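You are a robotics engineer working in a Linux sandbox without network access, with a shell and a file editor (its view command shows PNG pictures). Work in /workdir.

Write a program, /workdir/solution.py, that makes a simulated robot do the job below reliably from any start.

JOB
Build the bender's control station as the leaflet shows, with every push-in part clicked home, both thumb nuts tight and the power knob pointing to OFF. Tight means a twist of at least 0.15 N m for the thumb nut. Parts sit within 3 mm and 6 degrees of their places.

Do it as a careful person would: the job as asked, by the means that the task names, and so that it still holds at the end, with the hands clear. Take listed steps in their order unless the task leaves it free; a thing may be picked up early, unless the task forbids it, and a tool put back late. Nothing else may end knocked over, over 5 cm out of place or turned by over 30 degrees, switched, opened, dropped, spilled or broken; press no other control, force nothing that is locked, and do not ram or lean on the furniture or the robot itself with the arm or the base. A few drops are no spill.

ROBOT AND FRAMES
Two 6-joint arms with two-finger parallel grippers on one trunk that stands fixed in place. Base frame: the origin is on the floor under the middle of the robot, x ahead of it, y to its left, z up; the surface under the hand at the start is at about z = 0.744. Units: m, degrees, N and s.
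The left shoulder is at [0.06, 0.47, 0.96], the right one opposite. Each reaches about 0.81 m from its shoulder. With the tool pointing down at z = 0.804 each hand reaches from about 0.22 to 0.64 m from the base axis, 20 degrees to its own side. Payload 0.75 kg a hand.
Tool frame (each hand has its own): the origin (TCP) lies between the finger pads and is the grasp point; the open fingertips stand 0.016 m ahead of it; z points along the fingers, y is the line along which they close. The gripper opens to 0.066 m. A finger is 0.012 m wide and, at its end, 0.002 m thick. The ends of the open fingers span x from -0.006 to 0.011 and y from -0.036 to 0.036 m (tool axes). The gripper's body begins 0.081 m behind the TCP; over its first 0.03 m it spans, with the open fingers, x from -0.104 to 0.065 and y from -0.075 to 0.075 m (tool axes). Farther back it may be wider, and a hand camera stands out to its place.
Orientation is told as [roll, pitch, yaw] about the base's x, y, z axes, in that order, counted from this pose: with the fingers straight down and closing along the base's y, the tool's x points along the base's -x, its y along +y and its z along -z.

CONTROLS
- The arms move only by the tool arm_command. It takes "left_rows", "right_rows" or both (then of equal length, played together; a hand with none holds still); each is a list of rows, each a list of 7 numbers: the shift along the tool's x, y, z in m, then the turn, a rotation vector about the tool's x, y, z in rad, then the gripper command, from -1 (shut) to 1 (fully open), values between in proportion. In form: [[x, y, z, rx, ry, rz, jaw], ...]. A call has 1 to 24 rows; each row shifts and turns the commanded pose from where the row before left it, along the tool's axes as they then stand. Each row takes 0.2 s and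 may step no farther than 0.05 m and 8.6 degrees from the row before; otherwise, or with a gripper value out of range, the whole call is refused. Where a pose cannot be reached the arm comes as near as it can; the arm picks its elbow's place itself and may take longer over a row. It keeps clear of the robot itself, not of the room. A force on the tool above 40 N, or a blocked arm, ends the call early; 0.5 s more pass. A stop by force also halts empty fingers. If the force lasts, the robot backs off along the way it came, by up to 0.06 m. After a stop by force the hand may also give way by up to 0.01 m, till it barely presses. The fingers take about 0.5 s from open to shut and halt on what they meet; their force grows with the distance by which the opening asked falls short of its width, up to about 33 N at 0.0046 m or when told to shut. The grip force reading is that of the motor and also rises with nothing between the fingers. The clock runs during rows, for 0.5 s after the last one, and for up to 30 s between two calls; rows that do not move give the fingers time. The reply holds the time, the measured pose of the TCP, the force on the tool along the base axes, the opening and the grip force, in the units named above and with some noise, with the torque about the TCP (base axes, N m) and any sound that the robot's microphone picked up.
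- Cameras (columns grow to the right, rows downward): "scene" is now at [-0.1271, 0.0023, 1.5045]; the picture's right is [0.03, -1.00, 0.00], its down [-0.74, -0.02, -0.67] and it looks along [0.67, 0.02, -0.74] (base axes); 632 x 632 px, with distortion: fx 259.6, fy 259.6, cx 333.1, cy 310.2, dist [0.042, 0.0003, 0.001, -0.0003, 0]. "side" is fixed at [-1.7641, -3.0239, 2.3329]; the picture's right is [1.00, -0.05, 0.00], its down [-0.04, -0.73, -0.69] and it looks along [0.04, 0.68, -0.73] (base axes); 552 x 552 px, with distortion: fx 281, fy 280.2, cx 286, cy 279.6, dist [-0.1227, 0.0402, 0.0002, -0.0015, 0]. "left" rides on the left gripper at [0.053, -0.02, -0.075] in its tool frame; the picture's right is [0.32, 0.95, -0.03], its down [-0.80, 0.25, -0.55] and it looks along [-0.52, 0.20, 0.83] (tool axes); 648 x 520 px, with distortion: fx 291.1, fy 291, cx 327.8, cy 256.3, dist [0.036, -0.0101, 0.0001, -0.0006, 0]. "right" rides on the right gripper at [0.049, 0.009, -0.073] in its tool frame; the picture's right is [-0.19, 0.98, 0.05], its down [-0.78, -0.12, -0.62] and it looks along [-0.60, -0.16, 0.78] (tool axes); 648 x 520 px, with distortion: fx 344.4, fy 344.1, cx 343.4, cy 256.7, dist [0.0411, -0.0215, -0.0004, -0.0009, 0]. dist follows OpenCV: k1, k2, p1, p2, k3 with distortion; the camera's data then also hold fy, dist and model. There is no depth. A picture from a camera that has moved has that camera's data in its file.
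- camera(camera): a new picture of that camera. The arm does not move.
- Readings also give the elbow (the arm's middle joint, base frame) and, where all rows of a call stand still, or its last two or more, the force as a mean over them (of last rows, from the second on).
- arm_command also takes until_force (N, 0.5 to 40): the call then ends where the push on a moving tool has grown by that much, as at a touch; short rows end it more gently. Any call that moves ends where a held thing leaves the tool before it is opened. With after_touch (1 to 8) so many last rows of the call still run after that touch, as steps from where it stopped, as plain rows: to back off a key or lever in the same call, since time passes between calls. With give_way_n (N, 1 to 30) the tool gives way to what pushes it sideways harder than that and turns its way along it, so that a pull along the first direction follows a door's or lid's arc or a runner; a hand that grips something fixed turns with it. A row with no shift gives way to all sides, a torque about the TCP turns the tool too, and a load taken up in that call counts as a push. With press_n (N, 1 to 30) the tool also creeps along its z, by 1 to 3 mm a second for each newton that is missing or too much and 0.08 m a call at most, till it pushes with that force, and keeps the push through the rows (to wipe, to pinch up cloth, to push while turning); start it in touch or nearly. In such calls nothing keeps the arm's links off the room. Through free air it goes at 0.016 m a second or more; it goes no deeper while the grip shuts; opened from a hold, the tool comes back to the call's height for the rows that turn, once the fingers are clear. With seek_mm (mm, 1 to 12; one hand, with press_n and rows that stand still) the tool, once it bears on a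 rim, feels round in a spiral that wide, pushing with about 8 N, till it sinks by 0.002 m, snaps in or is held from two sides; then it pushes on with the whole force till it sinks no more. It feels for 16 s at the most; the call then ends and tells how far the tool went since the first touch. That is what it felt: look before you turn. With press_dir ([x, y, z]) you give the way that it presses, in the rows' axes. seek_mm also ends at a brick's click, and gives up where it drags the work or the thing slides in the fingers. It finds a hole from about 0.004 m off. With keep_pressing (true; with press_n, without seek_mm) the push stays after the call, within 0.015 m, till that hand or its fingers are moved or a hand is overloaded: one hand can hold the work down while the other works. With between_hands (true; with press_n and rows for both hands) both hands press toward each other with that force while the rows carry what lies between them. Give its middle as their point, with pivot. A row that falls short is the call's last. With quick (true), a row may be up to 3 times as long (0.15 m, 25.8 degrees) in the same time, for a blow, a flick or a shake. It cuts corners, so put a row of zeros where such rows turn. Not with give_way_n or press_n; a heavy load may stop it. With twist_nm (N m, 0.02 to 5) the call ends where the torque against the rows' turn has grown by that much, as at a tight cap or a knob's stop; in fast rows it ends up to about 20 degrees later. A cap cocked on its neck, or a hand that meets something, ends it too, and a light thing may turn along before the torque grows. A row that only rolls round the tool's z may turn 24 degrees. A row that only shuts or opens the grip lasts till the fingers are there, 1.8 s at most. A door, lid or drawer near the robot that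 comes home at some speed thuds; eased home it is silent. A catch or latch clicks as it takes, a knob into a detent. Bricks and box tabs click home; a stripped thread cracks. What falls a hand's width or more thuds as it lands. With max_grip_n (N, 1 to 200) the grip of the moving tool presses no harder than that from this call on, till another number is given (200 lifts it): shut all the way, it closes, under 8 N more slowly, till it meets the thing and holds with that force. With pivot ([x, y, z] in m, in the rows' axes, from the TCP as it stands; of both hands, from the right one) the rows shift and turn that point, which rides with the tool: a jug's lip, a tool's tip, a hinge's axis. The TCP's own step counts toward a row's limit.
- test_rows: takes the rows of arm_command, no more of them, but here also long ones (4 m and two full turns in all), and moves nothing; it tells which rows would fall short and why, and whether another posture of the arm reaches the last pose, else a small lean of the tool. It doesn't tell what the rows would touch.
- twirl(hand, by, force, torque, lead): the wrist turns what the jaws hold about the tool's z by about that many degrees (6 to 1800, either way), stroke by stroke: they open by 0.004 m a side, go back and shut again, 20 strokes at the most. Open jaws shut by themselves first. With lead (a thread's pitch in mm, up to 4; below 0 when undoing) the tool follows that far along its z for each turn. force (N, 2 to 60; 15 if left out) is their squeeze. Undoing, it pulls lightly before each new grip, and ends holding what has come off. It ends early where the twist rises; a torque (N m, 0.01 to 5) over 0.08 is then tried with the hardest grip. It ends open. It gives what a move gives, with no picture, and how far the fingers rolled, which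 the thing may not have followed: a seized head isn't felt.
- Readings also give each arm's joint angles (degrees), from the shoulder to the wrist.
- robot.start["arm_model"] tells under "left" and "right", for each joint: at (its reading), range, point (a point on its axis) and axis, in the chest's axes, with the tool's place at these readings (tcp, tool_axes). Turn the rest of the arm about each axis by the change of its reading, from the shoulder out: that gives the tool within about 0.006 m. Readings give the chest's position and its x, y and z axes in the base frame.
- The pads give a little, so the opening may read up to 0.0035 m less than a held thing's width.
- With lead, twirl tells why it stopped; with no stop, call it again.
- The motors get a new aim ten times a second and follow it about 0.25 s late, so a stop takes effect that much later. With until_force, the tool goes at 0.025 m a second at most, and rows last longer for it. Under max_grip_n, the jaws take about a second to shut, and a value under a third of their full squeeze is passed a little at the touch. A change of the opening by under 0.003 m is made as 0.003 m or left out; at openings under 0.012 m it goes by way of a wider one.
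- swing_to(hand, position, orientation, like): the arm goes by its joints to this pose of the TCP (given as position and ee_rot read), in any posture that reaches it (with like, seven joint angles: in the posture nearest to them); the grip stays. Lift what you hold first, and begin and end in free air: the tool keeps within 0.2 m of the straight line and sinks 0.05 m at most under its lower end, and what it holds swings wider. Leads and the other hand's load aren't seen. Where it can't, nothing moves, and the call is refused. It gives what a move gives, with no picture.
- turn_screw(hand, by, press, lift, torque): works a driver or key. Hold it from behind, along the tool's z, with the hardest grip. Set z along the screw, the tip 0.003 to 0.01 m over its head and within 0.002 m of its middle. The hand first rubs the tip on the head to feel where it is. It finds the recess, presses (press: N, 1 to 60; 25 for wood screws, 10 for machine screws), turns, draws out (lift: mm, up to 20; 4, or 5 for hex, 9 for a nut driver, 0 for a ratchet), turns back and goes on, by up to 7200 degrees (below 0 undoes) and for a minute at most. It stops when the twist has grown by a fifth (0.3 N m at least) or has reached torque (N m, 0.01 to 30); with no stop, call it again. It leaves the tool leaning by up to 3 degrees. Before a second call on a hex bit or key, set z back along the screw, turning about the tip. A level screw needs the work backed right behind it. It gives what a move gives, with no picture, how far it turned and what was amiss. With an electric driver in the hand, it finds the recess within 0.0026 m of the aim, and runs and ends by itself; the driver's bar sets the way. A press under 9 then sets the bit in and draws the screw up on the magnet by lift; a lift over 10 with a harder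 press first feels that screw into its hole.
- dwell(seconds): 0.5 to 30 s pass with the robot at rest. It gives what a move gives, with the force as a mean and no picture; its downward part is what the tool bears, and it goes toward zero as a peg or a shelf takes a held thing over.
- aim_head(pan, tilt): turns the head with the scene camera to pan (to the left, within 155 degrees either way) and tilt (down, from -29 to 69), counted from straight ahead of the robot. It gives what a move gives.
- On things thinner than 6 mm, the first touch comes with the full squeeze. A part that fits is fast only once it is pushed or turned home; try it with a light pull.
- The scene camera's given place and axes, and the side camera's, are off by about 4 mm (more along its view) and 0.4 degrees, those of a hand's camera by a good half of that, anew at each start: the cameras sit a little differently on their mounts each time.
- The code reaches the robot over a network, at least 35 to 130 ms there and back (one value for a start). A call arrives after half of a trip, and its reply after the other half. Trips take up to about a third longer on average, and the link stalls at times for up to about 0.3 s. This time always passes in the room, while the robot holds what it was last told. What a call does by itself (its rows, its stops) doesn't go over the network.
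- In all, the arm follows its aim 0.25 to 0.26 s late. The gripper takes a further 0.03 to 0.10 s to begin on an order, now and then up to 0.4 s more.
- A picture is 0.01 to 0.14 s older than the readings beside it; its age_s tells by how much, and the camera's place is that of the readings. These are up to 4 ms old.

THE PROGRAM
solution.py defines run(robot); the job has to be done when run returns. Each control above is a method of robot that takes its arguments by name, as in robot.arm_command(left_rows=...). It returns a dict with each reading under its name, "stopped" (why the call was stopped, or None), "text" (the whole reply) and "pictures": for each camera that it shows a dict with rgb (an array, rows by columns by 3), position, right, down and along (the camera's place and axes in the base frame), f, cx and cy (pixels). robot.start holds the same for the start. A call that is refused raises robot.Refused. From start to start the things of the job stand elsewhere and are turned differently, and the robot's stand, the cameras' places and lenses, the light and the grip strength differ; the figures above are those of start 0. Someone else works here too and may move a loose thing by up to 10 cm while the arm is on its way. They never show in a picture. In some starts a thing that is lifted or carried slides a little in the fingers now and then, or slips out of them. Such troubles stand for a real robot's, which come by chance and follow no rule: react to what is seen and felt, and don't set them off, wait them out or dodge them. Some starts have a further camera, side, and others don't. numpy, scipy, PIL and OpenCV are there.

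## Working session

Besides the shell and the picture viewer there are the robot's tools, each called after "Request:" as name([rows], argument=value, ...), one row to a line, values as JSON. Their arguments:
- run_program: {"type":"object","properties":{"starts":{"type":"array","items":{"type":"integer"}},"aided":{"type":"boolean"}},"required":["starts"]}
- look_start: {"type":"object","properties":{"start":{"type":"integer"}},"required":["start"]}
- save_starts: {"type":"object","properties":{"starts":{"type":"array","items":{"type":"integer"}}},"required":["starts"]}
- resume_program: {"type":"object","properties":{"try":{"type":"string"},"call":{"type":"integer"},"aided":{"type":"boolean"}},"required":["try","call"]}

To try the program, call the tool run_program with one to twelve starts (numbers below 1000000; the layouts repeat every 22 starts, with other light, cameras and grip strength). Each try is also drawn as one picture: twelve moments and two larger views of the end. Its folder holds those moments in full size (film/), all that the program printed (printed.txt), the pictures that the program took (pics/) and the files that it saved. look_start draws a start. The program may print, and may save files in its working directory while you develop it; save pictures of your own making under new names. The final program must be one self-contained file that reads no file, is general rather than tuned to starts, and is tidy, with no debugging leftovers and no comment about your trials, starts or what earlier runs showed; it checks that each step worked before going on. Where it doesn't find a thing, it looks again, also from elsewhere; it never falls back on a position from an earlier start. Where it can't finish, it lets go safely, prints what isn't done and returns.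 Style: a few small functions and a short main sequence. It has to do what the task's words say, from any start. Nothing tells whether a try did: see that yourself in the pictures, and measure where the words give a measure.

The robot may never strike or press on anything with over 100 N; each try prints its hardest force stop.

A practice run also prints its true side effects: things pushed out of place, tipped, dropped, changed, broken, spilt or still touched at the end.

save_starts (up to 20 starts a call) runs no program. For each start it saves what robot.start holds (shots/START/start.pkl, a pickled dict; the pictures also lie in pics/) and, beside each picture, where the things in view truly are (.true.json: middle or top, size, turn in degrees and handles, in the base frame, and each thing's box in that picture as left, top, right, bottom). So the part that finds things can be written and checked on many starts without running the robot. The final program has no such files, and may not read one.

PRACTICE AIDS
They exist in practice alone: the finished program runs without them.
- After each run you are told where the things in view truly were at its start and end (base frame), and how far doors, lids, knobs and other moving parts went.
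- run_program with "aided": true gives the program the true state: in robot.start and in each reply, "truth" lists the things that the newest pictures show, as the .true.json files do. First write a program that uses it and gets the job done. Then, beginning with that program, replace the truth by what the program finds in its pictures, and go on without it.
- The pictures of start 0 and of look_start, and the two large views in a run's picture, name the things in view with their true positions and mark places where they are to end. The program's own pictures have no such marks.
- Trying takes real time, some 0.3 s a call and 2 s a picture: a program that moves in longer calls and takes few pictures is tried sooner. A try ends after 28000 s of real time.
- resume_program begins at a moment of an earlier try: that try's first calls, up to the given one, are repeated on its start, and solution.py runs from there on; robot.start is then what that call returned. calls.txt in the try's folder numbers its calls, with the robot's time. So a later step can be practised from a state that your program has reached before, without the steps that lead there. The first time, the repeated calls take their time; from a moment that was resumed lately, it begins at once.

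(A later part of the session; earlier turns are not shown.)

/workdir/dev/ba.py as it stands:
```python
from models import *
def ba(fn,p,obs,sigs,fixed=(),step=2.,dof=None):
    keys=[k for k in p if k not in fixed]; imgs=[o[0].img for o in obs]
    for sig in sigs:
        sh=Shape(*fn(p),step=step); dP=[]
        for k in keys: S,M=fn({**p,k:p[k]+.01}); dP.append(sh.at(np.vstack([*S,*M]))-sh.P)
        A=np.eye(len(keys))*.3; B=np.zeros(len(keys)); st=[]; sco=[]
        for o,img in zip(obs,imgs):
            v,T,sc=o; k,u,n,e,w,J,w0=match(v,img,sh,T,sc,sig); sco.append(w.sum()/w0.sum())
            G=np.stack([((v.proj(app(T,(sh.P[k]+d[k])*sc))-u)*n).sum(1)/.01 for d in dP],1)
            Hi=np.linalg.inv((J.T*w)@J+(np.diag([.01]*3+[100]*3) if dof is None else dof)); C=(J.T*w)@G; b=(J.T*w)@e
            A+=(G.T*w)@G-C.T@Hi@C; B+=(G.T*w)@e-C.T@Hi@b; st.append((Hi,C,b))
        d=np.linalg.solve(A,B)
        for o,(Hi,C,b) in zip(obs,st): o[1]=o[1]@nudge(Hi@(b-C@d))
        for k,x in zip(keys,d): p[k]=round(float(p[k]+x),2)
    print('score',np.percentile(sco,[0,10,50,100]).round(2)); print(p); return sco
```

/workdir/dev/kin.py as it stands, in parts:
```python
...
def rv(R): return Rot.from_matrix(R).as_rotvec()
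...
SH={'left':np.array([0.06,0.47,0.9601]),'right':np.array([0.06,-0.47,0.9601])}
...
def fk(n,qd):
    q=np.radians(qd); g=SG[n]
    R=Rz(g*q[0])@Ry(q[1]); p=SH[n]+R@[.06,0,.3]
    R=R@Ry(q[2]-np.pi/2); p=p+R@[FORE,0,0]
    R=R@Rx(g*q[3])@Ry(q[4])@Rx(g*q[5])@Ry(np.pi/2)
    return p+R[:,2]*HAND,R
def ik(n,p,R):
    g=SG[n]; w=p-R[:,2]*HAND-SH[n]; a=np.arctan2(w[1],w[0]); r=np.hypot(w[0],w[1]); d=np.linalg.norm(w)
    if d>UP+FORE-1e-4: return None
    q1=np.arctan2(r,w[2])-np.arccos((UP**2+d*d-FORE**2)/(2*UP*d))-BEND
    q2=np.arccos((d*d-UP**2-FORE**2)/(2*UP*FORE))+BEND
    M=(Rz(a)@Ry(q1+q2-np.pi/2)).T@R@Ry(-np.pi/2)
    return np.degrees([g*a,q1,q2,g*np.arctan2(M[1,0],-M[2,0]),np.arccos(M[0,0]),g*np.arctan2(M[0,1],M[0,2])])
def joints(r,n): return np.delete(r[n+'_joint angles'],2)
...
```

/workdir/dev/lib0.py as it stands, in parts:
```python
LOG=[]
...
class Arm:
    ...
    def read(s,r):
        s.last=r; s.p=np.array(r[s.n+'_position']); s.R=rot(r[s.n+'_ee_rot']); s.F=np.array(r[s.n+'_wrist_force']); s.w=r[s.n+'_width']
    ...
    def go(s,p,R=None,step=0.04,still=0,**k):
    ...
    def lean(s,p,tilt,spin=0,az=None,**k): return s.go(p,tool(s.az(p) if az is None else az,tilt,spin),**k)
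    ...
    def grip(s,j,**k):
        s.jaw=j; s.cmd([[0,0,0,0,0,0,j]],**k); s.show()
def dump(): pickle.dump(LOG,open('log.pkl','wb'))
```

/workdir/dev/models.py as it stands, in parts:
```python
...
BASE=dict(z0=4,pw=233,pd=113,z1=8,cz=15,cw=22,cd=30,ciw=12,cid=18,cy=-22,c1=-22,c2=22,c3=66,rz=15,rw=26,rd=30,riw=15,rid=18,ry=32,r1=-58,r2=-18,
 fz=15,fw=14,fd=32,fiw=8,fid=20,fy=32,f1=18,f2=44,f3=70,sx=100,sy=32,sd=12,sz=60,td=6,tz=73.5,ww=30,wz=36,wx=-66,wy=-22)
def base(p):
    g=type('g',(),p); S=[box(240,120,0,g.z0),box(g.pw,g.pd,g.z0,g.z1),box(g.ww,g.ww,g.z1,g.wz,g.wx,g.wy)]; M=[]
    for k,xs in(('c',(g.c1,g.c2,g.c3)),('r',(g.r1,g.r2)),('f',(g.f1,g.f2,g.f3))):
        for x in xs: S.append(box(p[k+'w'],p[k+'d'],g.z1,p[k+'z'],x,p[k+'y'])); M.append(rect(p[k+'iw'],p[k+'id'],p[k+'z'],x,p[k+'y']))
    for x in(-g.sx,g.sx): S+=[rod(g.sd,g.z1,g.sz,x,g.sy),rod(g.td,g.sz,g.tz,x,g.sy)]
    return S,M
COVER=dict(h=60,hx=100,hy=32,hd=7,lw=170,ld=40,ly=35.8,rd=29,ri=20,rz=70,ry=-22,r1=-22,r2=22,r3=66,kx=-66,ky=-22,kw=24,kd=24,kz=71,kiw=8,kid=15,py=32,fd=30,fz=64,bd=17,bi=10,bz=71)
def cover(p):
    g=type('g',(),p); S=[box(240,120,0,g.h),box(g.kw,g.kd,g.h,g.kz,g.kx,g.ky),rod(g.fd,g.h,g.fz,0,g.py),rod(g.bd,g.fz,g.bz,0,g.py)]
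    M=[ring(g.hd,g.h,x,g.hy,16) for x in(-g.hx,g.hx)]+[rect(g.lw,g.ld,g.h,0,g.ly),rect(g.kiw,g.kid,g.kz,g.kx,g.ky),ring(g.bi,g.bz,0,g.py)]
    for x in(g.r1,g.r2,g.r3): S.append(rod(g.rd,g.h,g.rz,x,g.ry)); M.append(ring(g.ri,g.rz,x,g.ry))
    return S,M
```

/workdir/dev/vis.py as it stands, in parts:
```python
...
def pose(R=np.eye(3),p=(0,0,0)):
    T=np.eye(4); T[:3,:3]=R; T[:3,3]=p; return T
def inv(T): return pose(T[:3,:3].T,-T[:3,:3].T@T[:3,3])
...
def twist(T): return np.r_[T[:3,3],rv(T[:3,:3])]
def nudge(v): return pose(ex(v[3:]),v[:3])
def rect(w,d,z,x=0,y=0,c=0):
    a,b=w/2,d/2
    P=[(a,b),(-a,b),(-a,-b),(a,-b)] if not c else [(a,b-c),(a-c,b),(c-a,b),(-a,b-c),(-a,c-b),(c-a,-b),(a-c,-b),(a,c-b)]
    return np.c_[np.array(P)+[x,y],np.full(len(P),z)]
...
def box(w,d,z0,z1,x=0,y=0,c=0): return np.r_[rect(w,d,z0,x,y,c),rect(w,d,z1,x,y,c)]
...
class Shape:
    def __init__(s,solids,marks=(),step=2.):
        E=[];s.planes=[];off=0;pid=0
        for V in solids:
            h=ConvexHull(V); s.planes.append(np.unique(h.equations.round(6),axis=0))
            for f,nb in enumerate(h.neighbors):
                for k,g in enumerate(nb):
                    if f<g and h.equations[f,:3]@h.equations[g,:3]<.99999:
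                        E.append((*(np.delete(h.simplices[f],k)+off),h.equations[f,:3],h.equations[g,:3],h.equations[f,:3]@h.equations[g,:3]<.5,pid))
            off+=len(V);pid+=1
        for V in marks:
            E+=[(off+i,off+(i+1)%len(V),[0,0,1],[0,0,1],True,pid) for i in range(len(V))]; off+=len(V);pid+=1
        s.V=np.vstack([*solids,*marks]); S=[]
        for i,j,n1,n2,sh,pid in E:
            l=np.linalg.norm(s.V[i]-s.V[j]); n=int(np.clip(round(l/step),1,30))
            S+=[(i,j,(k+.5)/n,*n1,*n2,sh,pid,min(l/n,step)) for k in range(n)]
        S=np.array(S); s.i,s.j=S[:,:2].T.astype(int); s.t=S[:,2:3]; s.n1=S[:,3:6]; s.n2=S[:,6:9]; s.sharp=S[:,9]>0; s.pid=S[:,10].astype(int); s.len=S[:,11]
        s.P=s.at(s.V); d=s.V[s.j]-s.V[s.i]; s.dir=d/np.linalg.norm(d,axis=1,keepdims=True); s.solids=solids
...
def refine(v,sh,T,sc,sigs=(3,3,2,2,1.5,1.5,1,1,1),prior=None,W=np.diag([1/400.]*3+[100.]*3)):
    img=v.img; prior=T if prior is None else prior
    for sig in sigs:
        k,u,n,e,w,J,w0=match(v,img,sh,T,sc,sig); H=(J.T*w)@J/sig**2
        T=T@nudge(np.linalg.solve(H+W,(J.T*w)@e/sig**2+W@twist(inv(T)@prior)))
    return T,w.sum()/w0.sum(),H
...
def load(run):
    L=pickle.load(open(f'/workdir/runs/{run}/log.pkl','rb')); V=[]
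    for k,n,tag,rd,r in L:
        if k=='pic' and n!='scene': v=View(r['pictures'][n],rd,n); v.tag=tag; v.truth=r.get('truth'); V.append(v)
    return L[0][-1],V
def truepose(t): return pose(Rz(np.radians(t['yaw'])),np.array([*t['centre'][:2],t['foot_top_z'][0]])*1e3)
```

View /workdir/v/base.png

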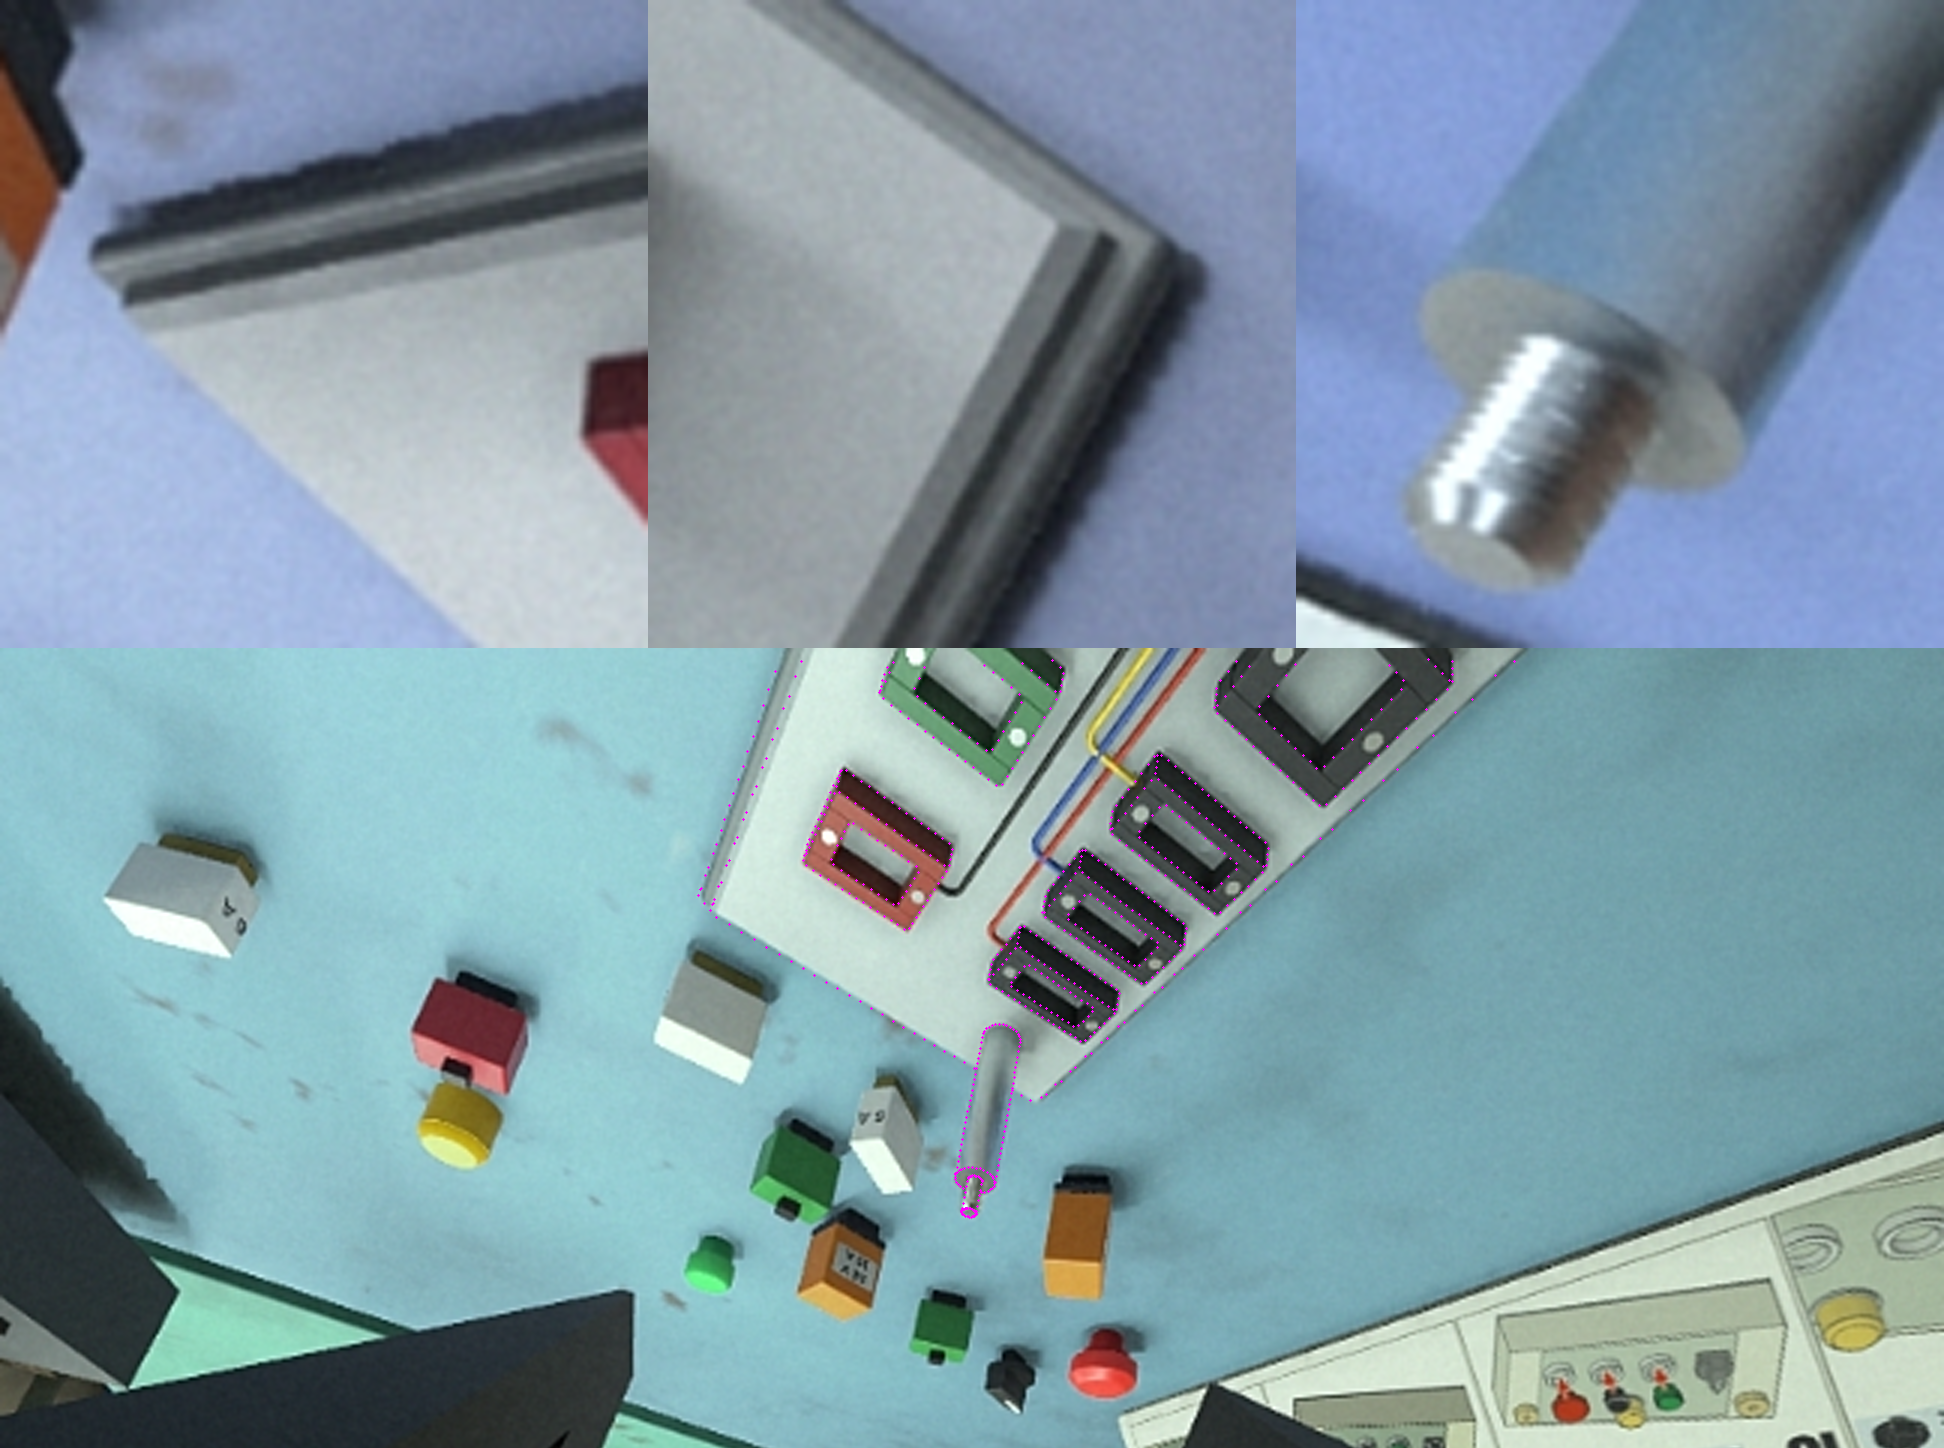

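```bash
cd /workdir; python3 - <<'E'
s=open('dev/models.py').read()
a=s.index('BASE=');b=s.index('def base')
s=s[:a]+"""BASE=dict(z0=4,pw=233,pd=113,zc=7,tw=228,tdd=108,z1=10,cz=17,cw=22,cd=30,ciw=12.7,cid=18.8,cy=-25,c1=-22.5,c2=22.5,c3=67.5,rz=17,rw=28,rd=32,riw=18.7,rid=18.7,ry=32,r1=-60,r2=-18,
 fz=17,fw=15,fd=34,fiw=8.7,fid=23.6,fy=32,f1=19,f2=45,f3=71,sx=100,sy=32,sd=12,sz=61,td=6,tz=72.5,ww=29.2,wz=37.5,wx=-67.5,wy=-23)
"""+s[b:]
s=s.replace("box(g.pw,g.pd,g.z0,g.z1)","np.r_[box(g.pw,g.pd,g.z0,g.zc),rect(g.tw,g.tdd,g.z1)]")
a=s.index('COVER=');b=s.index('def cover')
s=s[:a]+"COVER=dict(h=60,hx=100,hy=32,hd=6.7,lw=169.7,ld=39.8,ly=35.9,rd=28.5,ri=20.6,rz=70.8,ry=-22,r1=-22.5,r2=22.5,r3=67.5,kx=-67.5,ky=-22,kw=23.7,kd=23.6,kz=70.7,kiw=8.7,kid=14.6,py=34,fd=30.1,fz=62.2,bd=16.8,bi=10.5,bz=66.9)\n"+s[b:]
open('dev/models.py','w').write(s)
E
sed -i 's/round(l\/step),1,30/round(l\/step),1,60/' dev/vis.py
cat > /tmp/t.py <<'E'
import sys; sys.path.insert(0,'dev')
from ba import *; from mont import mont
tag='control station base'; fn,p=base,BASE
obs=[]; sh=Shape(*fn(p))
for run in '006_start8 006_start1 006_start15 006_start19'.split():
    st,V=load(run); tr={t['name']:t for t in st['truth']}; sc=tr['control station base']['size'][0]/.24
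    o=[[v,f[0],sc] for v,f in zip(V,pickle.load(open(f'runs/{run}/fit.pkl','rb'))) if v.tag==tag and f[1]>.5]; obs+=o[int(sys.argv[1])::2]
for o in obs: o[1]=refine(o[0],sh,o[1],o[2])[0]
FX=('z0','c2','c3','c1')
ba(fn,p,obs,[1.5]*3+[1]*12,FX)
E
export OMP_NUM_THREADS=1 OPENBLAS_NUM_THREADS=1; python3 /tmp/t.py 0 & python3 /tmp/t.py 1; wait
python3 - <<'E'
import json,glob,numpy as np,collections
D=collections.defaultdict(list)
for s in range(22):
    T={}
    for f in glob.glob(f'/workdir/shots/{s}/pics/*.true.json'):
        for t in json.load(open(f))['things']: T[t['name']]=t
    sc=T['control station base']['size'][0]/.24
    for k,t in T.items(): D[k].append(np.array(t['size'])/sc*1e3)
for k,v in D.items(): print(k,np.mean(v,0).round(2),np.std(v,0).round(2))
E
```

```text
score [0.61 0.68 0.75 0.88]
{'z0': 4, 'pw': 232.85, 'pd': 112.65, 'zc': 9.14, 'tw': 228.96, 'tdd': 108.57, 'z1': 10.84, 'cz': 17.74, 'cw': 21.95, 'cd': 29.98, 'ciw': 12.76, 'cid': 18.86, 'cy': -26.09, 'c1': -22.5, 'c2': 22.5, 'c3': 67.5, 'rz': 17.7, 'rw': 27.87, 'rd': 31.86, 'riw': 18.74, 'rid': 18.74, 'ry': 31.02, 'r1': -60.08, 'r2': -18.02, 'fz': 17.83, 'fw': 14.79, 'fd': 33.76, 'fiw': 8.73, 'fid': 23.41, 'fy': 31.0, 'f1': 19.02, 'f2': 45.04, 'f3': 71.05, 'sx': 100.18, 'sy': 31.71, 'sd': 11.82, 'sz': 62.11, 'td': 5.11, 'tz': 72.72, 'ww': 29.2, 'wz': 37.99, 'wx': -67.66, 'wy': -24.05}
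score [0.63 0.68 0.75 0.88]
{'z0': 4, 'pw': 232.63, 'pd': 112.69, 'zc': 9.14, 'tw': 229.02, 'tdd': 109.22, 'z1': 10.72, 'cz': 17.57, 'cw': 21.99, 'cd': 30.0, 'ciw': 12.76, 'cid': 18.94, 'cy': -26.0, 'c1': -22.5, 'c2': 22.5, 'c3': 67.5, 'rz': 17.64, 'rw': 27.87, 'rd': 31.88, 'riw': 18.82, 'rid': 18.78, 'ry': 31.13, 'r1': -60.07, 'r2': -18.01, 'fz': 17.7, 'fw': 14.8, 'fd': 33.78, 'fiw': 8.69, 'fid': 23.51, 'fy': 31.13, 'f1': 19.04, 'f2': 45.06, 'f3': 71.05, 'sx': 100.17, 'sy': 31.77, 'sd': 11.83, 'sz': 61.88, 'td': 4.5, 'tz': 72.86, 'ww': 29.19, 'wz': 37.85, 'wx': -67.7, 'wy': -23.98}
control station base [240.   119.93  73.44] [0.   0.41 0.29]
control station cover [240.   119.93  70.86] [0.   0.41 0.32]
plug-in relay [27.   22.01 43.  ] [0.28 0.35 0.24]
fuse carrier [13.   27.95 31.99] [0.31 0.28 0.3 ]
green contact block [16.   27.95 37.96] [0.34 0.28 0.24]
red contact block [16.   27.95 37.96] [0.34 0.28 0.24]
green button cap [23.01 23.01 22.43] [0.34 0.34 0.22]
black button cap [23.01 23.01 22.43] [0.34 0.34 0.22]
stop button cap [35.02 35.02 31.99] [0.28 0.28 0.3 ]
power knob [27.95 35.02 29.99] [0.28 0.28 0.28]
pilot bulb [12.43 12.43 21.07] [0.24 0.24 0.36]
lamp lens [26.   26.   24.01] [0.29 0.29 0.32]
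thumb nut [24.62 24.62 16.41] [0.11 0.11 0.07]
```

```bash
cd /workdir; cat >> dev/models.py <<'E'
BASE.update(pw=232.8,pd=112.8,zc=9.2,tw=229,tdd=109,z1=11,cz=17.9,rz=17.9,fz=17.9,cy=-26,ry=31,fy=31,sz=62.2,tz=73,td=5,wz=38.1,wy=-24,fw=14.8,fd=33.8,rw=27.9,rd=31.9,sd=11.8)
E
cat > /tmp/t.py <<'E'
import sys; sys.path.insert(0,'dev')
from models import *
SHP={'control station base':Shape(*base(BASE)),'control station cover':Shape(*cover(COVER))}
for run in sys.argv[1:]:
    st,V=load(run); tr={t['name']:t for t in st['truth']}; sc=tr['control station base']['size'][0]/.24; out=[]
    for v,f in zip(V,pickle.load(open(f'runs/{run}/fit.pkl','rb'))):
        T,s,H=refine(v,SHP[v.tag],f[0],sc,(3,3,2,2,2,1.5,1.5,1,1,1,1,1))
        out.append(dict(n=v.n,tag=v.tag,T=T,s=s,H=H,tool=v.tool,mount=v.mount,rd={k:x for k,x in v.rd.items() if k not in('truth','pictures')},obj=truepose(tr[v.tag]),sc=sc))
    pickle.dump(out,open(f'runs/{run}/obs.pkl','wb'))
E
export OMP_NUM_THREADS=1 OPENBLAS_NUM_THREADS=1; python3 /tmp/t.py 006_start8 006_start1 & python3 /tmp/t.py 006_start15 006_start19; wait
cat > /tmp/t2.py <<'E'
import sys; sys.path.insert(0,'dev')
from models import *
np.set_printoptions(precision=1,formatter={'float':lambda x:'%6.1f'%x})
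for run in ['006_start19']:
    O=pickle.load(open(f'runs/{run}/obs.pkl','rb'))
    for o in O[::2]:
        n=o['n']; X=o['obj']@inv(o['T'])@inv(o['mount']); t=o['tool']; q=ik(n,t[:3,3]/1e3,t[:3,:3]); q2=ik(n,X[:3,3]/1e3,X[:3,:3])
        print(n[0],o['tag'][16],'%.2f'%o['s'],q,'dp',X[:3,3]-t[:3,3],'dR',np.degrees(rv(X[:3,:3]@t[:3,:3].T)),'dq',q2-q)
E
python3 /tmp/t2.py
```

```text
l b 0.76 [  41.4   10.7  103.1   -1.0   43.3  -62.2] dp [   1.5   -6.0   -4.5] dR [   1.7   -2.5   -2.1] dq [   1.5    0.9   -0.1   -3.8   -1.5    1.1]
l b 0.80 [  38.5   38.6   56.6    0.2   85.1  -12.4] dp [   3.6   -0.9   -6.9] dR [   2.1   -2.3   -1.1] dq [   1.0    0.6    0.3   -3.1   -1.4    0.3]
l b 0.77 [  30.3    9.4  105.3   19.7   57.0 -109.4] dp [   0.8   -2.9   -8.9] dR [   2.3   -1.5   -2.1] dq [   1.5    1.2   -0.3   -3.0   -1.1    0.3]
l b 0.77 [  39.0   17.1   86.9    6.7   69.2   -1.9] dp [   1.8   -0.4   -7.9] dR [   2.2   -2.6   -1.5] dq [   1.3    0.3    0.9   -3.5   -1.9    0.6]
l b 0.72 [  42.2   11.0  100.9  -11.9   57.1   -7.6] dp [   4.4   -2.3   -2.0] dR [   1.9   -2.3   -2.2] dq [   1.0    0.6   -0.0   -3.4   -1.0    0.4]
l b 0.74 [  51.5   22.4   97.9  -34.9   32.6  119.4] dp [  -1.0   -7.3   -3.2] dR [   1.0   -2.1   -2.9] dq [   0.9    0.7    0.3   -3.8   -1.6    0.9]
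l b 0.79 [  43.1   39.6   54.3    1.9   96.4  -73.5] dp [   3.1   -2.3   -8.0] dR [   1.9   -2.3   -1.1] dq [   1.1    0.9   -0.1   -2.9   -1.2    0.2]
l b 0.79 [  35.5   19.5   93.8   21.8   50.0  -52.7] dp [  -0.6   -4.1   -8.3] dR [   2.3   -2.2   -1.9] dq [   1.5    0.8   -0.1   -3.4   -1.4    0.7]
l b 0.74 [  37.2   11.1  114.5   26.9   32.8  -50.2] dp [  -0.4   -4.3   -6.7] dR [   2.0   -1.7   -2.6] dq [   1.3    1.2   -0.6   -3.2   -0.8    0.3]
l b 0.75 [  48.5   34.2   59.7   -3.8   77.0   23.2] dp [   2.0   -1.8   -5.4] dR [   1.7   -3.0   -1.1] dq [   1.2    0.1    1.1   -3.5   -1.9    0.6]
l b 0.71 [  34.7   29.8   65.4    1.1   83.5  -36.7] dp [   2.1   -3.8   -0.1] dR [   3.7   -2.6   -1.0] dq [   2.0    0.9   -1.5   -4.5    0.6    1.4]
l b 0.79 [  55.9   23.7   79.7   -3.2   69.6  -30.6] dp [   3.4   -2.5   -4.6] dR [   1.1   -2.7   -1.8] dq [   0.9    0.5    0.2   -2.9   -1.4   -0.0]
l b 0.72 [  46.0   43.8   45.3   -8.9   98.6    7.6] dp [   3.2   -0.2   -4.6] dR [   1.8   -2.9   -0.8] dq [   1.0   -0.2    1.5   -3.2   -2.0    0.5]
l b 0.75 [  67.8   15.9  105.7  -46.6   38.8   78.9] dp [  -0.7   -8.0   -0.1] dR [   0.3   -2.2   -3.0] dq [   0.7    0.6    0.1   -3.6   -1.5    0.6]
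l b 0.65 [  36.5   30.5   55.5    7.1   98.8   53.2] dp [   9.6    8.2   -4.3] dR [   0.8   -0.2   -1.0] dq [  -1.1    1.1   -1.1   -0.9    0.5   -2.1]
l c 0.84 [  -1.1   19.6   93.0   17.8   61.4 -145.7] dp [  -0.5   -4.6   -7.1] dR [   3.1   -0.2   -1.7] dq [   1.9    0.4    0.3   -3.4   -1.2    1.2]
l c 0.80 [  16.7   31.5   71.0   -1.7   79.4  -44.2] dp [   3.5   -1.6   -5.2] dR [   3.2   -1.4   -1.2] dq [   1.4    0.8   -0.1   -3.5   -1.0    1.1]
l c 0.79 [  18.6   16.5   97.9  -10.5   52.4   37.1] dp [   3.6   -1.4   -3.1] dR [   2.7   -1.4   -2.0] dq [   1.2    0.6    0.1   -3.7   -1.0    1.0]
l c 0.81 [  20.1   11.5  104.0    0.9   38.6   -0.2] dp [   3.4   -4.5   -4.6] dR [   2.6   -1.4   -2.0] dq [   1.3    1.0   -0.4   -3.8   -1.0    1.2]
l c 0.80 [  11.9   25.0   73.1    0.9   82.0    0.8] dp [   2.5    0.6   -5.6] dR [   3.3   -1.1   -1.0] dq [   1.3    0.4    0.4   -3.5   -1.2    0.9]
l c 0.81 [  20.9    6.4  109.1  -21.9   43.7   48.3] dp [   4.6   -3.3   -1.3] dR [   2.5   -1.4   -2.1] dq [   1.1    0.7   -0.0   -3.8   -0.9    1.1]
l c 0.80 [  21.0    3.7  119.5  -26.1   42.0   64.9] dp [   4.6   -2.6   -1.0] dR [   2.2   -1.2   -2.5] dq [   1.0    0.7    0.0   -3.6   -0.8    0.9]
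l c 0.81 [  29.0   19.0   94.3  -36.2   55.2   80.3] dp [   4.8   -4.0    1.0] dR [   2.2   -1.8   -2.2] dq [   0.9    0.5    0.2   -3.6   -1.0    0.8]
l c 0.79 [ -15.4   13.6  113.2   49.9   52.6 -105.0] dp [  -2.0   -6.9   -9.1] dR [   2.9    1.0   -2.3] dq [   2.1    0.6   -0.2   -3.4   -1.3    1.3]
l c 0.77 [  -8.8    0.5  130.6   55.9   40.4  -98.0] dp [  -1.7   -6.4   -8.1] dR [   2.8    0.6   -2.5] dq [   2.2    0.8   -0.3   -3.3   -1.5    1.3]
l c 0.81 [   3.5    5.5  115.3   36.6   40.4    2.5] dp [  -1.2   -3.7   -9.1] dR [   3.0   -0.2   -1.9] dq [   1.7    0.8    0.1   -3.4   -1.5    0.9]
l c 0.78 [  13.6   24.9   77.6    0.6   77.6   13.1] dp [   2.5    0.5   -5.5] dR [   3.3   -1.2   -1.3] dq [   1.3    0.4    0.4   -3.6   -1.2    0.9]
l c 0.81 [  14.3    7.1  105.7    3.1   50.8  -18.4] dp [   3.8   -1.9   -4.6] dR [   2.9   -1.0   -1.8] dq [   1.4    0.9   -0.3   -3.6   -0.9    1.0]
r b 0.79 [  36.9   35.0   74.9   28.0   42.2  -49.5] dp [  -4.5    1.5    0.4] dR [  -1.2   -2.0   -0.1] dq [   1.2   -1.1    1.7   -2.8   -2.2    1.7]
r b 0.72 [  53.1   46.4   36.6   -5.5   86.9   21.6] dp [  -3.7    6.1    2.7] dR [  -0.4   -2.7   -0.3] dq [   1.5   -0.6    1.0   -2.7   -1.5    1.7]
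r b 0.77 [  37.5   40.1   66.3   37.5   65.4  -83.3] dp [  -2.6    0.3   -2.6] dR [  -1.5   -2.0   -0.4] dq [   1.0   -1.1    1.7   -2.4   -2.2    1.0]
r b 0.78 [  46.2   44.4   61.9   19.8   41.0  -84.7] dp [  -4.1    2.2    1.3] dR [  -0.6   -2.2   -0.1] dq [   1.1   -1.0    1.7   -2.9   -2.2    1.7]
r b 0.74 [  63.4   33.7   67.6   -4.9   68.0   90.1] dp [  -2.5    6.0    2.4] dR [   0.5   -2.1    0.5] dq [   1.2   -0.2    0.1   -2.0   -1.2    1.2]
r b 0.73 [  63.4   49.2   49.5  -19.2   67.0    4.9] dp [  -4.8    7.2    3.7] dR [   0.0   -2.1    0.7] dq [   1.3    0.1   -0.3   -2.3   -0.4    1.2]
r b 0.71 [  55.0   31.8   69.4    7.4   55.8  -18.3] dp [  -3.8    4.0    2.0] dR [  -0.4   -2.3    0.0] dq [   1.4   -0.5    0.6   -2.9   -1.2    1.9]
r b 0.72 [  44.3   53.2   35.5   22.8   75.4 -144.6] dp [  -0.7    2.1   -0.7] dR [  -0.5   -2.3   -0.9] dq [   0.9   -1.7    3.2   -2.2   -3.2    0.7]
r b 0.61 [  43.3   32.8   78.3    2.1   46.5  -39.3] dp [  -2.6    6.0   -1.3] dR [  -0.1   -2.3    0.7] dq [   1.2   -0.3    1.2   -2.4   -2.5    1.5]
r b 0.73 [  58.8   38.8   69.0  -12.6   43.7  103.1] dp [  -6.5    6.3    4.7] dR [   0.3   -2.1    0.9] dq [   1.3   -0.6    0.8   -2.7   -1.3    1.8]
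r b 0.76 [  59.1   34.5   69.1   -7.2   58.4   61.3] dp [  -4.2    6.0    2.9] dR [   0.1   -2.2    0.6] dq [   1.4   -0.3    0.4   -2.5   -1.2    1.6]
r b 0.71 [  52.4   35.9   59.4    9.8   65.8  -28.2] dp [  -3.1    3.9    1.7] dR [  -0.5   -2.4   -0.3] dq [   1.4   -0.6    0.7   -2.9   -1.4    1.8]
r b 0.77 [  34.7   38.8   69.4   29.1   48.8  -55.8] dp [  -3.2    0.5    0.1] dR [  -1.4   -1.8   -0.2] dq [   1.0   -1.0    1.5   -2.6   -1.9    1.4]
r b 0.78 [  69.4   36.2   64.8  -19.6   57.2   38.1] dp [  -6.2    7.3    3.8] dR [   0.4   -2.0    0.8] dq [   1.4    0.1   -0.3   -2.3   -0.5    1.3]
r b 0.71 [  48.6   32.5   77.7   12.7   37.3   44.8] dp [  -5.1    3.9    2.7] dR [  -0.5   -2.2    0.3] dq [   1.4   -0.8    1.0   -3.4   -1.7    2.4]
```

```bash
cd /workdir; cat > /tmp/t2.py <<'E'
import sys; sys.path.insert(0,'dev')
from models import *
from scipy.optimize import least_squares
np.set_printoptions(precision=1,formatter={'float':lambda x:'%5.2f'%x})
def FK(n,q): p,R=fk(n,q); return pose(R,p*1e3)
def grav(n,q):
    r=np.radians(q); e=.3*np.sin(r[1])+.06*np.cos(r[1]); f=.3*np.sin(r[1]+r[2]); p,R=fk(n,q); w=p-R[:,2]*.2-SH[n]; h=R[:2,2]@w[:2]/np.linalg.norm(w[:2])
    return 2*e+1.3*f+.08*h,1.3*f+.08*h
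for run in '006_start8 006_start1 006_start15 006_start19'.split():
  O=pickle.load(open(f'runs/{run}/obs.pkl','rb'))
  for n in('left','right'):
    P=[o for o in O if o['n']==n]; qp=None
    for o in P:
        o['q']=ik(n,o['tool'][:3,3]/1e3,o['tool'][:3,:3]); o['d']=np.tanh(o['q']-qp) if qp is not None else 0*o['q']; qp=o['q']; o['g']=grav(n,o['q'])
        o['L']=np.linalg.cholesky(np.linalg.inv(np.linalg.inv(o['H'])*8+np.diag([.01]*3+[1e-7]*3))).T
    P=[o for o in P if o['s']>.68]
    for name,use in(('off',[0,0,0]),('off+sag',[1,0,0]),('off+sag+base',[1,1,0]),('all',[1,1,1])):
        sg=np.r_[[3]*6,[2.5]*3,[.004]*3,np.array([1,1])*use[0],np.array([4,4,4,.01,.01])*use[1],np.array([.3]*6)*use[2],[.3,.3,.3,.005]*2,.002]
        def res(x,raw=False):
            p=x*sg; out=[]
            for o in P:
                q=o['q']+p[:6]+p[19:25]*o['d']; q[1:3]+=p[12:14]*o['g']; ob=p[25:29] if 'base' in o['tag'] else p[29:33]
                S=pose(p=SH[n]*1e3); C=S@nudge(np.r_[p[14:19],0])@inv(S)@FK(n,q)@o['mount']@nudge(p[6:12])
                T=o['T'].copy(); T[:3,3]*=1+p[33]
                e=twist(inv(T)@inv(C)@o['obj']@nudge(np.r_[ob[:3],0,0,ob[3]])); out.append(e if raw else o['L']@e)
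            return np.array(out) if raw else np.r_[np.ravel(out),x]
        r=least_squares(res,np.zeros(len(sg)),loss='soft_l1',max_nfev=12); e=res(r.x,True); p=r.x*sg
        print(run,n,name,len(P),'cost %.0f'%r.cost,'med err',np.median(abs(e),0)*[1,1,1,57,57,57])
        if name=='all': print('     off',p[:6],'mount',p[6:12]*[1,1,1,57,57,57],'sag',p[12:14],'base',p[14:19]*[1,1,1,57,57],'\n     play',p[19:25],'sc',p[33]*100)
E
OMP_NUM_THREADS=1 python3 /tmp/t2.py
```

```text
006_start8 left off 51 cost 142 med err [ 0.15  0.21  0.30  0.20  0.19  0.06]
006_start8 left off+sag 51 cost 191 med err [ 0.20  0.29  0.28  0.18  0.20  0.07]
006_start8 left off+sag+base 51 cost 138 med err [ 0.20  0.22  0.26  0.14  0.14  0.06]
006_start8 left all 51 cost 379 med err [ 0.31  0.70  0.41  0.27  0.21  0.11]
     off [-0.60 -0.68  0.42  1.21 -0.15  1.68] mount [ 0.34 -2.74 -3.45  0.15  0.02 -0.01] sag [-0.10  0.09] base [-0.98  0.23  0.42 -0.24  0.25] 
     play [-0.00 -0.01  0.00 -0.03 -0.02 -0.00] sc -0.03029373378283878
006_start8 right off 17 cost 28 med err [ 0.12  0.17  0.23  0.16  0.13  0.07]
006_start8 right off+sag 17 cost 27 med err [ 0.13  0.16  0.16  0.17  0.15  0.07]
006_start8 right off+sag+base 17 cost 310 med err [ 0.91  0.50  0.47  0.21  0.16  1.05]
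006_start8 right all 17 cost 318 med err [ 0.90  0.49  0.48  0.23  0.16  1.06]
     off [ 0.15 -0.00 -0.33 -0.50 -0.26 -0.54] mount [-0.03  0.02  0.05 -0.00  0.00 -0.00] sag [ 0.00 -0.01] base [ 0.09  0.07 -0.02 -0.01 -0.01] 
     play [-0.00 -0.00 -0.00 -0.00  0.00  0.00] sc 0.0004583400670764333
006_start1 left off 55 cost 231 med err [ 0.29  0.15  0.42  0.17  0.11  0.05]
006_start1 left off+sag 55 cost 161 med err [ 0.25  0.15  0.30  0.15  0.13  0.04]
006_start1 left off+sag+base 55 cost 81 med err [ 0.12  0.14  0.14  0.13  0.08  0.04]
006_start1 left all 55 cost 86 med err [ 0.14  0.14  0.12  0.13  0.08  0.04]
     off [ 0.81  0.21  0.16 -2.47  0.45 -0.91] mount [-0.53  0.86  1.92 -0.09  0.03  0.03] sag [-0.10 -0.11] base [ 2.30 -2.06 -0.23  0.18 -0.16] 
     play [-0.00  0.01  0.01 -0.01  0.01  0.00] sc -0.01927530530860653
006_start1 right off 26 cost 280 med err [ 0.45  0.60  0.36  0.27  0.27  0.04]
006_start1 right off+sag 26 cost 516 med err [ 1.12  0.90  0.57  0.71  0.26  0.07]
006_start1 right off+sag+base 26 cost 905 med err [ 3.05  0.59  0.71  0.89  0.15  0.45]
006_start1 right all 26 cost 908 med err [ 2.03  1.12  2.06  1.29  0.23  0.52]
     off [ 1.55  0.17 -0.63 -2.34 -2.17  0.86] mount [ 0.27 -0.17 -0.13  0.00  0.00  0.01] sag [ 0.03 -0.03] base [-0.35  0.21 -0.20 -0.01  0.02] 
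     play [ 0.03 -0.01  0.03 -0.02  0.03 -0.00] sc -0.001114522669784364Traceback (most recent call last):
  File "/tmp/t2.py", line 14, in <module>
    o['q']=ik(n,o['tool'][:3,3]/1e3,o['tool'][:3,:3]); o['d']=np.tanh(o['q']-qp) if qp is not None else 0*o['q']; qp=o['q']; o['g']=grav(n,o['q'])
                                                                      ~~~~~~^~~
TypeError: unsupported operand type(s) for -: 'NoneType' and 'float'
```

```bash
cd /workdir; python3 - <<'E'
s=open('/tmp/t2.py').read()
s=s.replace("o['q']=ik(n,o['tool'][:3,3]/1e3,o['tool'][:3,:3]);","o['q']=ik(n,o['tool'][:3,3]/1e3,o['tool'][:3,:3]); o['q']=joints(o['rd'],n) if o['q'] is None else o['q'];")
s=s.replace("r=least_squares(res,np.zeros(len(sg)),loss='soft_l1',max_nfev=12);","r=gn(res,len(sg),len(P));")
s=s.replace("for run in","""def gn(res,n,m):
    x=np.zeros(n)
    for it in range(9):
        r=res(x)
        if it<2: J=np.stack([(res(x+d)-r)/1e-3 for d in np.eye(n)*1e-3],1)
        w=np.r_[np.repeat(1/(1+(r[:-n].reshape(m,6)**2).sum(1)/12*(it>1)),6),np.ones(n)]; x-=np.linalg.solve((J.T*w)@J,(J.T*w)@r)
    return type('r',(),dict(x=x,cost=(w*r*r).sum()))
for run in""",1)
open('/tmp/t2.py','w').write(s)
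E
OMP_NUM_THREADS=1 python3 /tmp/t2.py | sed 's/006_start//'
```

```text
8 left off 51 cost 260 med err [ 0.18  0.22  0.30  0.17  0.22  0.08]
8 left off+sag 51 cost 260 med err [ 0.19  0.23  0.32  0.18  0.22  0.08]
8 left off+sag+base 51 cost 155 med err [ 0.14  0.18  0.21  0.11  0.12  0.05]
8 left all 51 cost 148 med err [ 0.13  0.18  0.21  0.11  0.13  0.05]
     off [-0.57 -0.78  0.27  1.24  0.13  1.58] mount [ 0.76 -0.93 -6.51  0.15 -0.01 -0.04] sag [ 0.25 -0.20] base [ 0.43 -0.73 -1.15 -0.19  0.44] 
     play [-0.00 -0.02 -0.01 -0.00 -0.00  0.00] sc -0.11199003367398143
8 right off 17 cost 33 med err [ 0.13  0.08  0.19  0.13  0.09  0.05]
8 right off+sag 17 cost 31 med err [ 0.17  0.09  0.22  0.12  0.11  0.06]
8 right off+sag+base 17 cost 25 med err [ 0.10  0.12  0.19  0.08  0.07  0.05]
8 right all 17 cost 23 med err [ 0.13  0.10  0.21  0.08  0.07  0.05]
     off [ 0.41  0.13 -0.30 -0.50 -0.17 -1.40] mount [-1.66  0.89  0.37 -0.03 -0.06 -0.03] sag [-0.01 -0.55] base [ 0.78 -1.80 -0.32  0.06  0.16] 
     play [-0.00  0.00 -0.01 -0.01 -0.01 -0.02] sc -0.046824873693400076
1 left off 55 cost 348 med err [ 0.18  0.13  0.25  0.14  0.14  0.05]
1 left off+sag 55 cost 280 med err [ 0.19  0.14  0.22  0.14  0.13  0.04]
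1 left off+sag+base 55 cost 145 med err [ 0.13  0.13  0.14  0.12  0.08  0.04]
1 left all 55 cost 142 med err [ 0.13  0.11  0.12  0.12  0.08  0.04]
     off [ 0.82  0.15  0.21 -2.46  0.42 -0.90] mount [-0.61  0.93  1.98 -0.09  0.04  0.04] sag [-0.10 -0.11] base [ 2.44 -2.00 -0.11  0.17 -0.11] 
     play [ 0.00  0.00  0.01 -0.00  0.01  0.00] sc -0.019011937978929815
1 right off 26 cost 244 med err [ 0.29  0.23  0.36  0.22  0.18  0.06]
1 right off+sag 26 cost 225 med err [ 0.31  0.19  0.39  0.23  0.15  0.05]
1 right off+sag+base 26 cost 93 med err [ 0.13  0.16  0.23  0.09  0.04  0.04]
1 right all 26 cost 82 med err [ 0.13  0.14  0.18  0.09  0.04  0.03]
     off [ 1.41  0.05 -0.61 -3.37 -3.24  0.84] mount [-0.05  1.33 -2.37 -0.21  0.17  0.12] sag [ 0.01  0.18] base [-10.17 -1.66 -1.96 -0.25  0.18] 
     play [ 0.00  0.01  0.01  0.00  0.02  0.02] sc 0.04241636688864569
15 left off 54 cost 164 med err [ 0.13  0.20  0.16  0.15  0.06  0.04]
15 left off+sag 54 cost 153 med err [ 0.12  0.19  0.19  0.14  0.07  0.05]
15 left off+sag+base 54 cost 114 med err [ 0.12  0.21  0.17  0.10  0.08  0.05]
15 left all 54 cost 112 med err [ 0.12  0.20  0.17  0.10  0.08  0.05]
     off [-0.47  0.21  0.15  1.79  0.34  5.58] mount [ 1.59  1.64 -2.95  0.03  0.23  0.09] sag [-0.12  0.20] base [ 3.20  2.44 -0.10 -0.19 -0.16] 
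     play [-0.00 -0.00  0.00  0.00  0.01  0.00] sc -0.17756724601771154
15 right off 23 cost 95 med err [ 0.17  0.13  0.27  0.15  0.18  0.07]
15 right off+sag 23 cost 92 med err [ 0.15  0.15  0.30  0.14  0.16  0.06]
15 right off+sag+base 23 cost 84 med err [ 0.11  0.14  0.30  0.18  0.16  0.07]
15 right all 23 cost 82 med err [ 0.15  0.14  0.30  0.18  0.16  0.06]
     off [-0.87  0.70 -0.64  2.10  1.58  1.97] mount [ 2.15  3.74  0.20  0.23  0.03 -0.00] sag [-0.12 -0.06] base [-0.21 -0.98 -2.84  0.27 -0.46] 
     play [ 0.01  0.00  0.00 -0.01 -0.01  0.02] sc -0.20662889731791725
19 left off 54 cost 188 med err [ 0.15  0.17  0.13  0.07  0.17  0.07]
19 left off+sag 54 cost 183 med err [ 0.14  0.18  0.13  0.07  0.16  0.06]
19 left off+sag+base 54 cost 139 med err [ 0.12  0.17  0.13  0.07  0.08  0.04]
19 left all 54 cost 132 med err [ 0.12  0.15  0.14  0.07  0.08  0.04]
     off [ 1.18 -0.36  0.09 -3.26 -0.54  0.50] mount [ 1.71 -1.65  4.88 -0.01 -0.02 -0.03] sag [-0.00  0.25] base [-0.28 -1.81 -0.81  0.24  0.28] 
     play [-0.00  0.01  0.01 -0.01  0.01 -0.00] sc -0.12433841340171271
19 right off 29 cost 87 med err [ 0.14  0.19  0.18  0.17  0.08  0.05]
19 right off+sag 29 cost 85 med err [ 0.15  0.19  0.21  0.18  0.08  0.05]
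19 right off+sag+base 29 cost 70 med err [ 0.14  0.16  0.18  0.10  0.07  0.05]
19 right all 29 cost 68 med err [ 0.14  0.13  0.19  0.10  0.07  0.03]
     off [ 0.61 -0.34  0.82 -1.97 -1.73  0.53] mount [ 0.73  1.91 -2.78  0.18 -0.08 -0.05] sag [ 0.11 -0.77] base [-3.81  2.22 -0.13 -0.26 -0.08] 
     play [ 0.00 -0.00 -0.01  0.01 -0.01  0.02] sc -0.11230275480033529
```

```bash
cd /workdir; cat >> dev/lib0.py <<'E'
import builtins
def print(*a):
    with open('dbg.txt','a') as f: builtins.print(*a,file=f)
E
cat dev/kin.py dev/lib0.py > solution.py; cat >> solution.py <<'E'
def run(robot):
    LOG.append(('start',None,None,None,robot.start))
    L=Arm(robot,'left'); L.lean([0.3,0.4,1.0],0)
    a=Arm(robot,'right'); n='right'; D=[]
    def rec(tag): D.append((tag,a.last['time'],ik(n,a.cp,a.cR),ik(n,a.p,a.R),a.p,a.last.get(n+'_mean force',a.F),a.last[n+'_torque'],a.cp))
    a.lean([0.32,0.0,0.85],10); a.grip(-1); q=ik(n,a.cp,a.cR); st=np.array([.05,.2,.15,.1,.1,.1])
    for sg in(1,-1,1):
        for i in range(20):
            q=q+sg*st; a.go(*fk(n,q)); rec('step')
        for i in range(4): a.go(a.cp,still=6); rec('wait')
    for j in range(6):
        for sg in(-1,1):
            q[j]+=sg*4; a.go(*fk(n,q)); rec('big%d'%j)
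            for i in range(3): a.go(a.cp); rec('w')
    a.lean([0.32,0.0,0.80],10)
    for i in range(40):
        r=a.go(a.cp-[0,0,.003],still=3); rec('down')
        if r['stopped'] or a.F[2]>28: break
    for i in range(20):
        r=a.go(a.cp+[0,0,.005],still=3); rec('up')
    pickle.dump(D,open('D.pkl','wb'))
    dump()
E
```

```text
(no output)
```

Request:
run_program(starts=[0])

```text
start 0: the program ran to its end; ended at 177 s after 166 calls; force stops 1, the hardest at 40 N; side effects: none; picture: runs/007_start0/film.png
truly, at the start (base frame, m): control station base middle [0.535, 0.02, 0.782], turned -100.0 degrees; control station cover middle [0.572, 0.31, 0.781], turned -77.0 degrees; plug-in relay middle [0.423, -0.074, 0.766], turned 150.0 degrees; plug-in relay middle [0.51, -0.259, 0.766], turned 177.0 degrees; fuse carrier middle [0.555, -0.175, 0.761], turned -172.0 degrees; fuse carrier middle [0.51, -0.219, 0.761], turned -66.0 degrees; fuse carrier middle [0.557, -0.279, 0.761], turned -58.0 degrees; green contact block middle [0.575, -0.219, 0.764], turned 93.0 degrees; green contact block middle [0.626, -0.146, 0.764], turned -6.0 degrees; red contact block middle [0.343, -0.209, 0.764], turned -94.0 degrees; green button cap middle [0.388, -0.387, 0.756], turned -99.0 degrees; black button cap middle [0.373, 0.239, 0.756], turned -118.0 degrees; stop button cap middle [0.515, -0.318, 0.761], turned -78.0 degrees; power knob middle [0.352, 0.365, 0.76], turned -80.0 degrees; pilot bulb middle [0.292, 0.3, 0.755], turned -44.0 degrees; lamp lens middle [0.583, -0.344, 0.757], turned -76.0 degrees
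truly, at the end (base frame, m): control station base middle [0.535, 0.02, 0.782], turned -100.0 degrees; control station cover middle [0.572, 0.31, 0.781], turned -77.0 degrees; plug-in relay middle [0.423, -0.074, 0.766], turned 150.0 degrees; plug-in relay middle [0.51, -0.259, 0.766], turned 177.0 degrees; fuse carrier middle [0.51, -0.219, 0.761], turned -66.0 degrees; green contact block middle [0.626, -0.146, 0.764], turned -6.0 degrees; red contact block middle [0.343, -0.209, 0.764], turned -94.0 degrees; green button cap middle [0.388, -0.387, 0.756], turned -99.0 degrees; black button cap middle [0.373, 0.239, 0.756], turned -118.0 degrees; power knob middle [0.352, 0.365, 0.76], turned -80.0 degrees; pilot bulb middle [0.292, 0.3, 0.755], turned -44.0 degrees; thumb nut middle [0.322, 0.139, 0.752], turned -79.0 degrees
```

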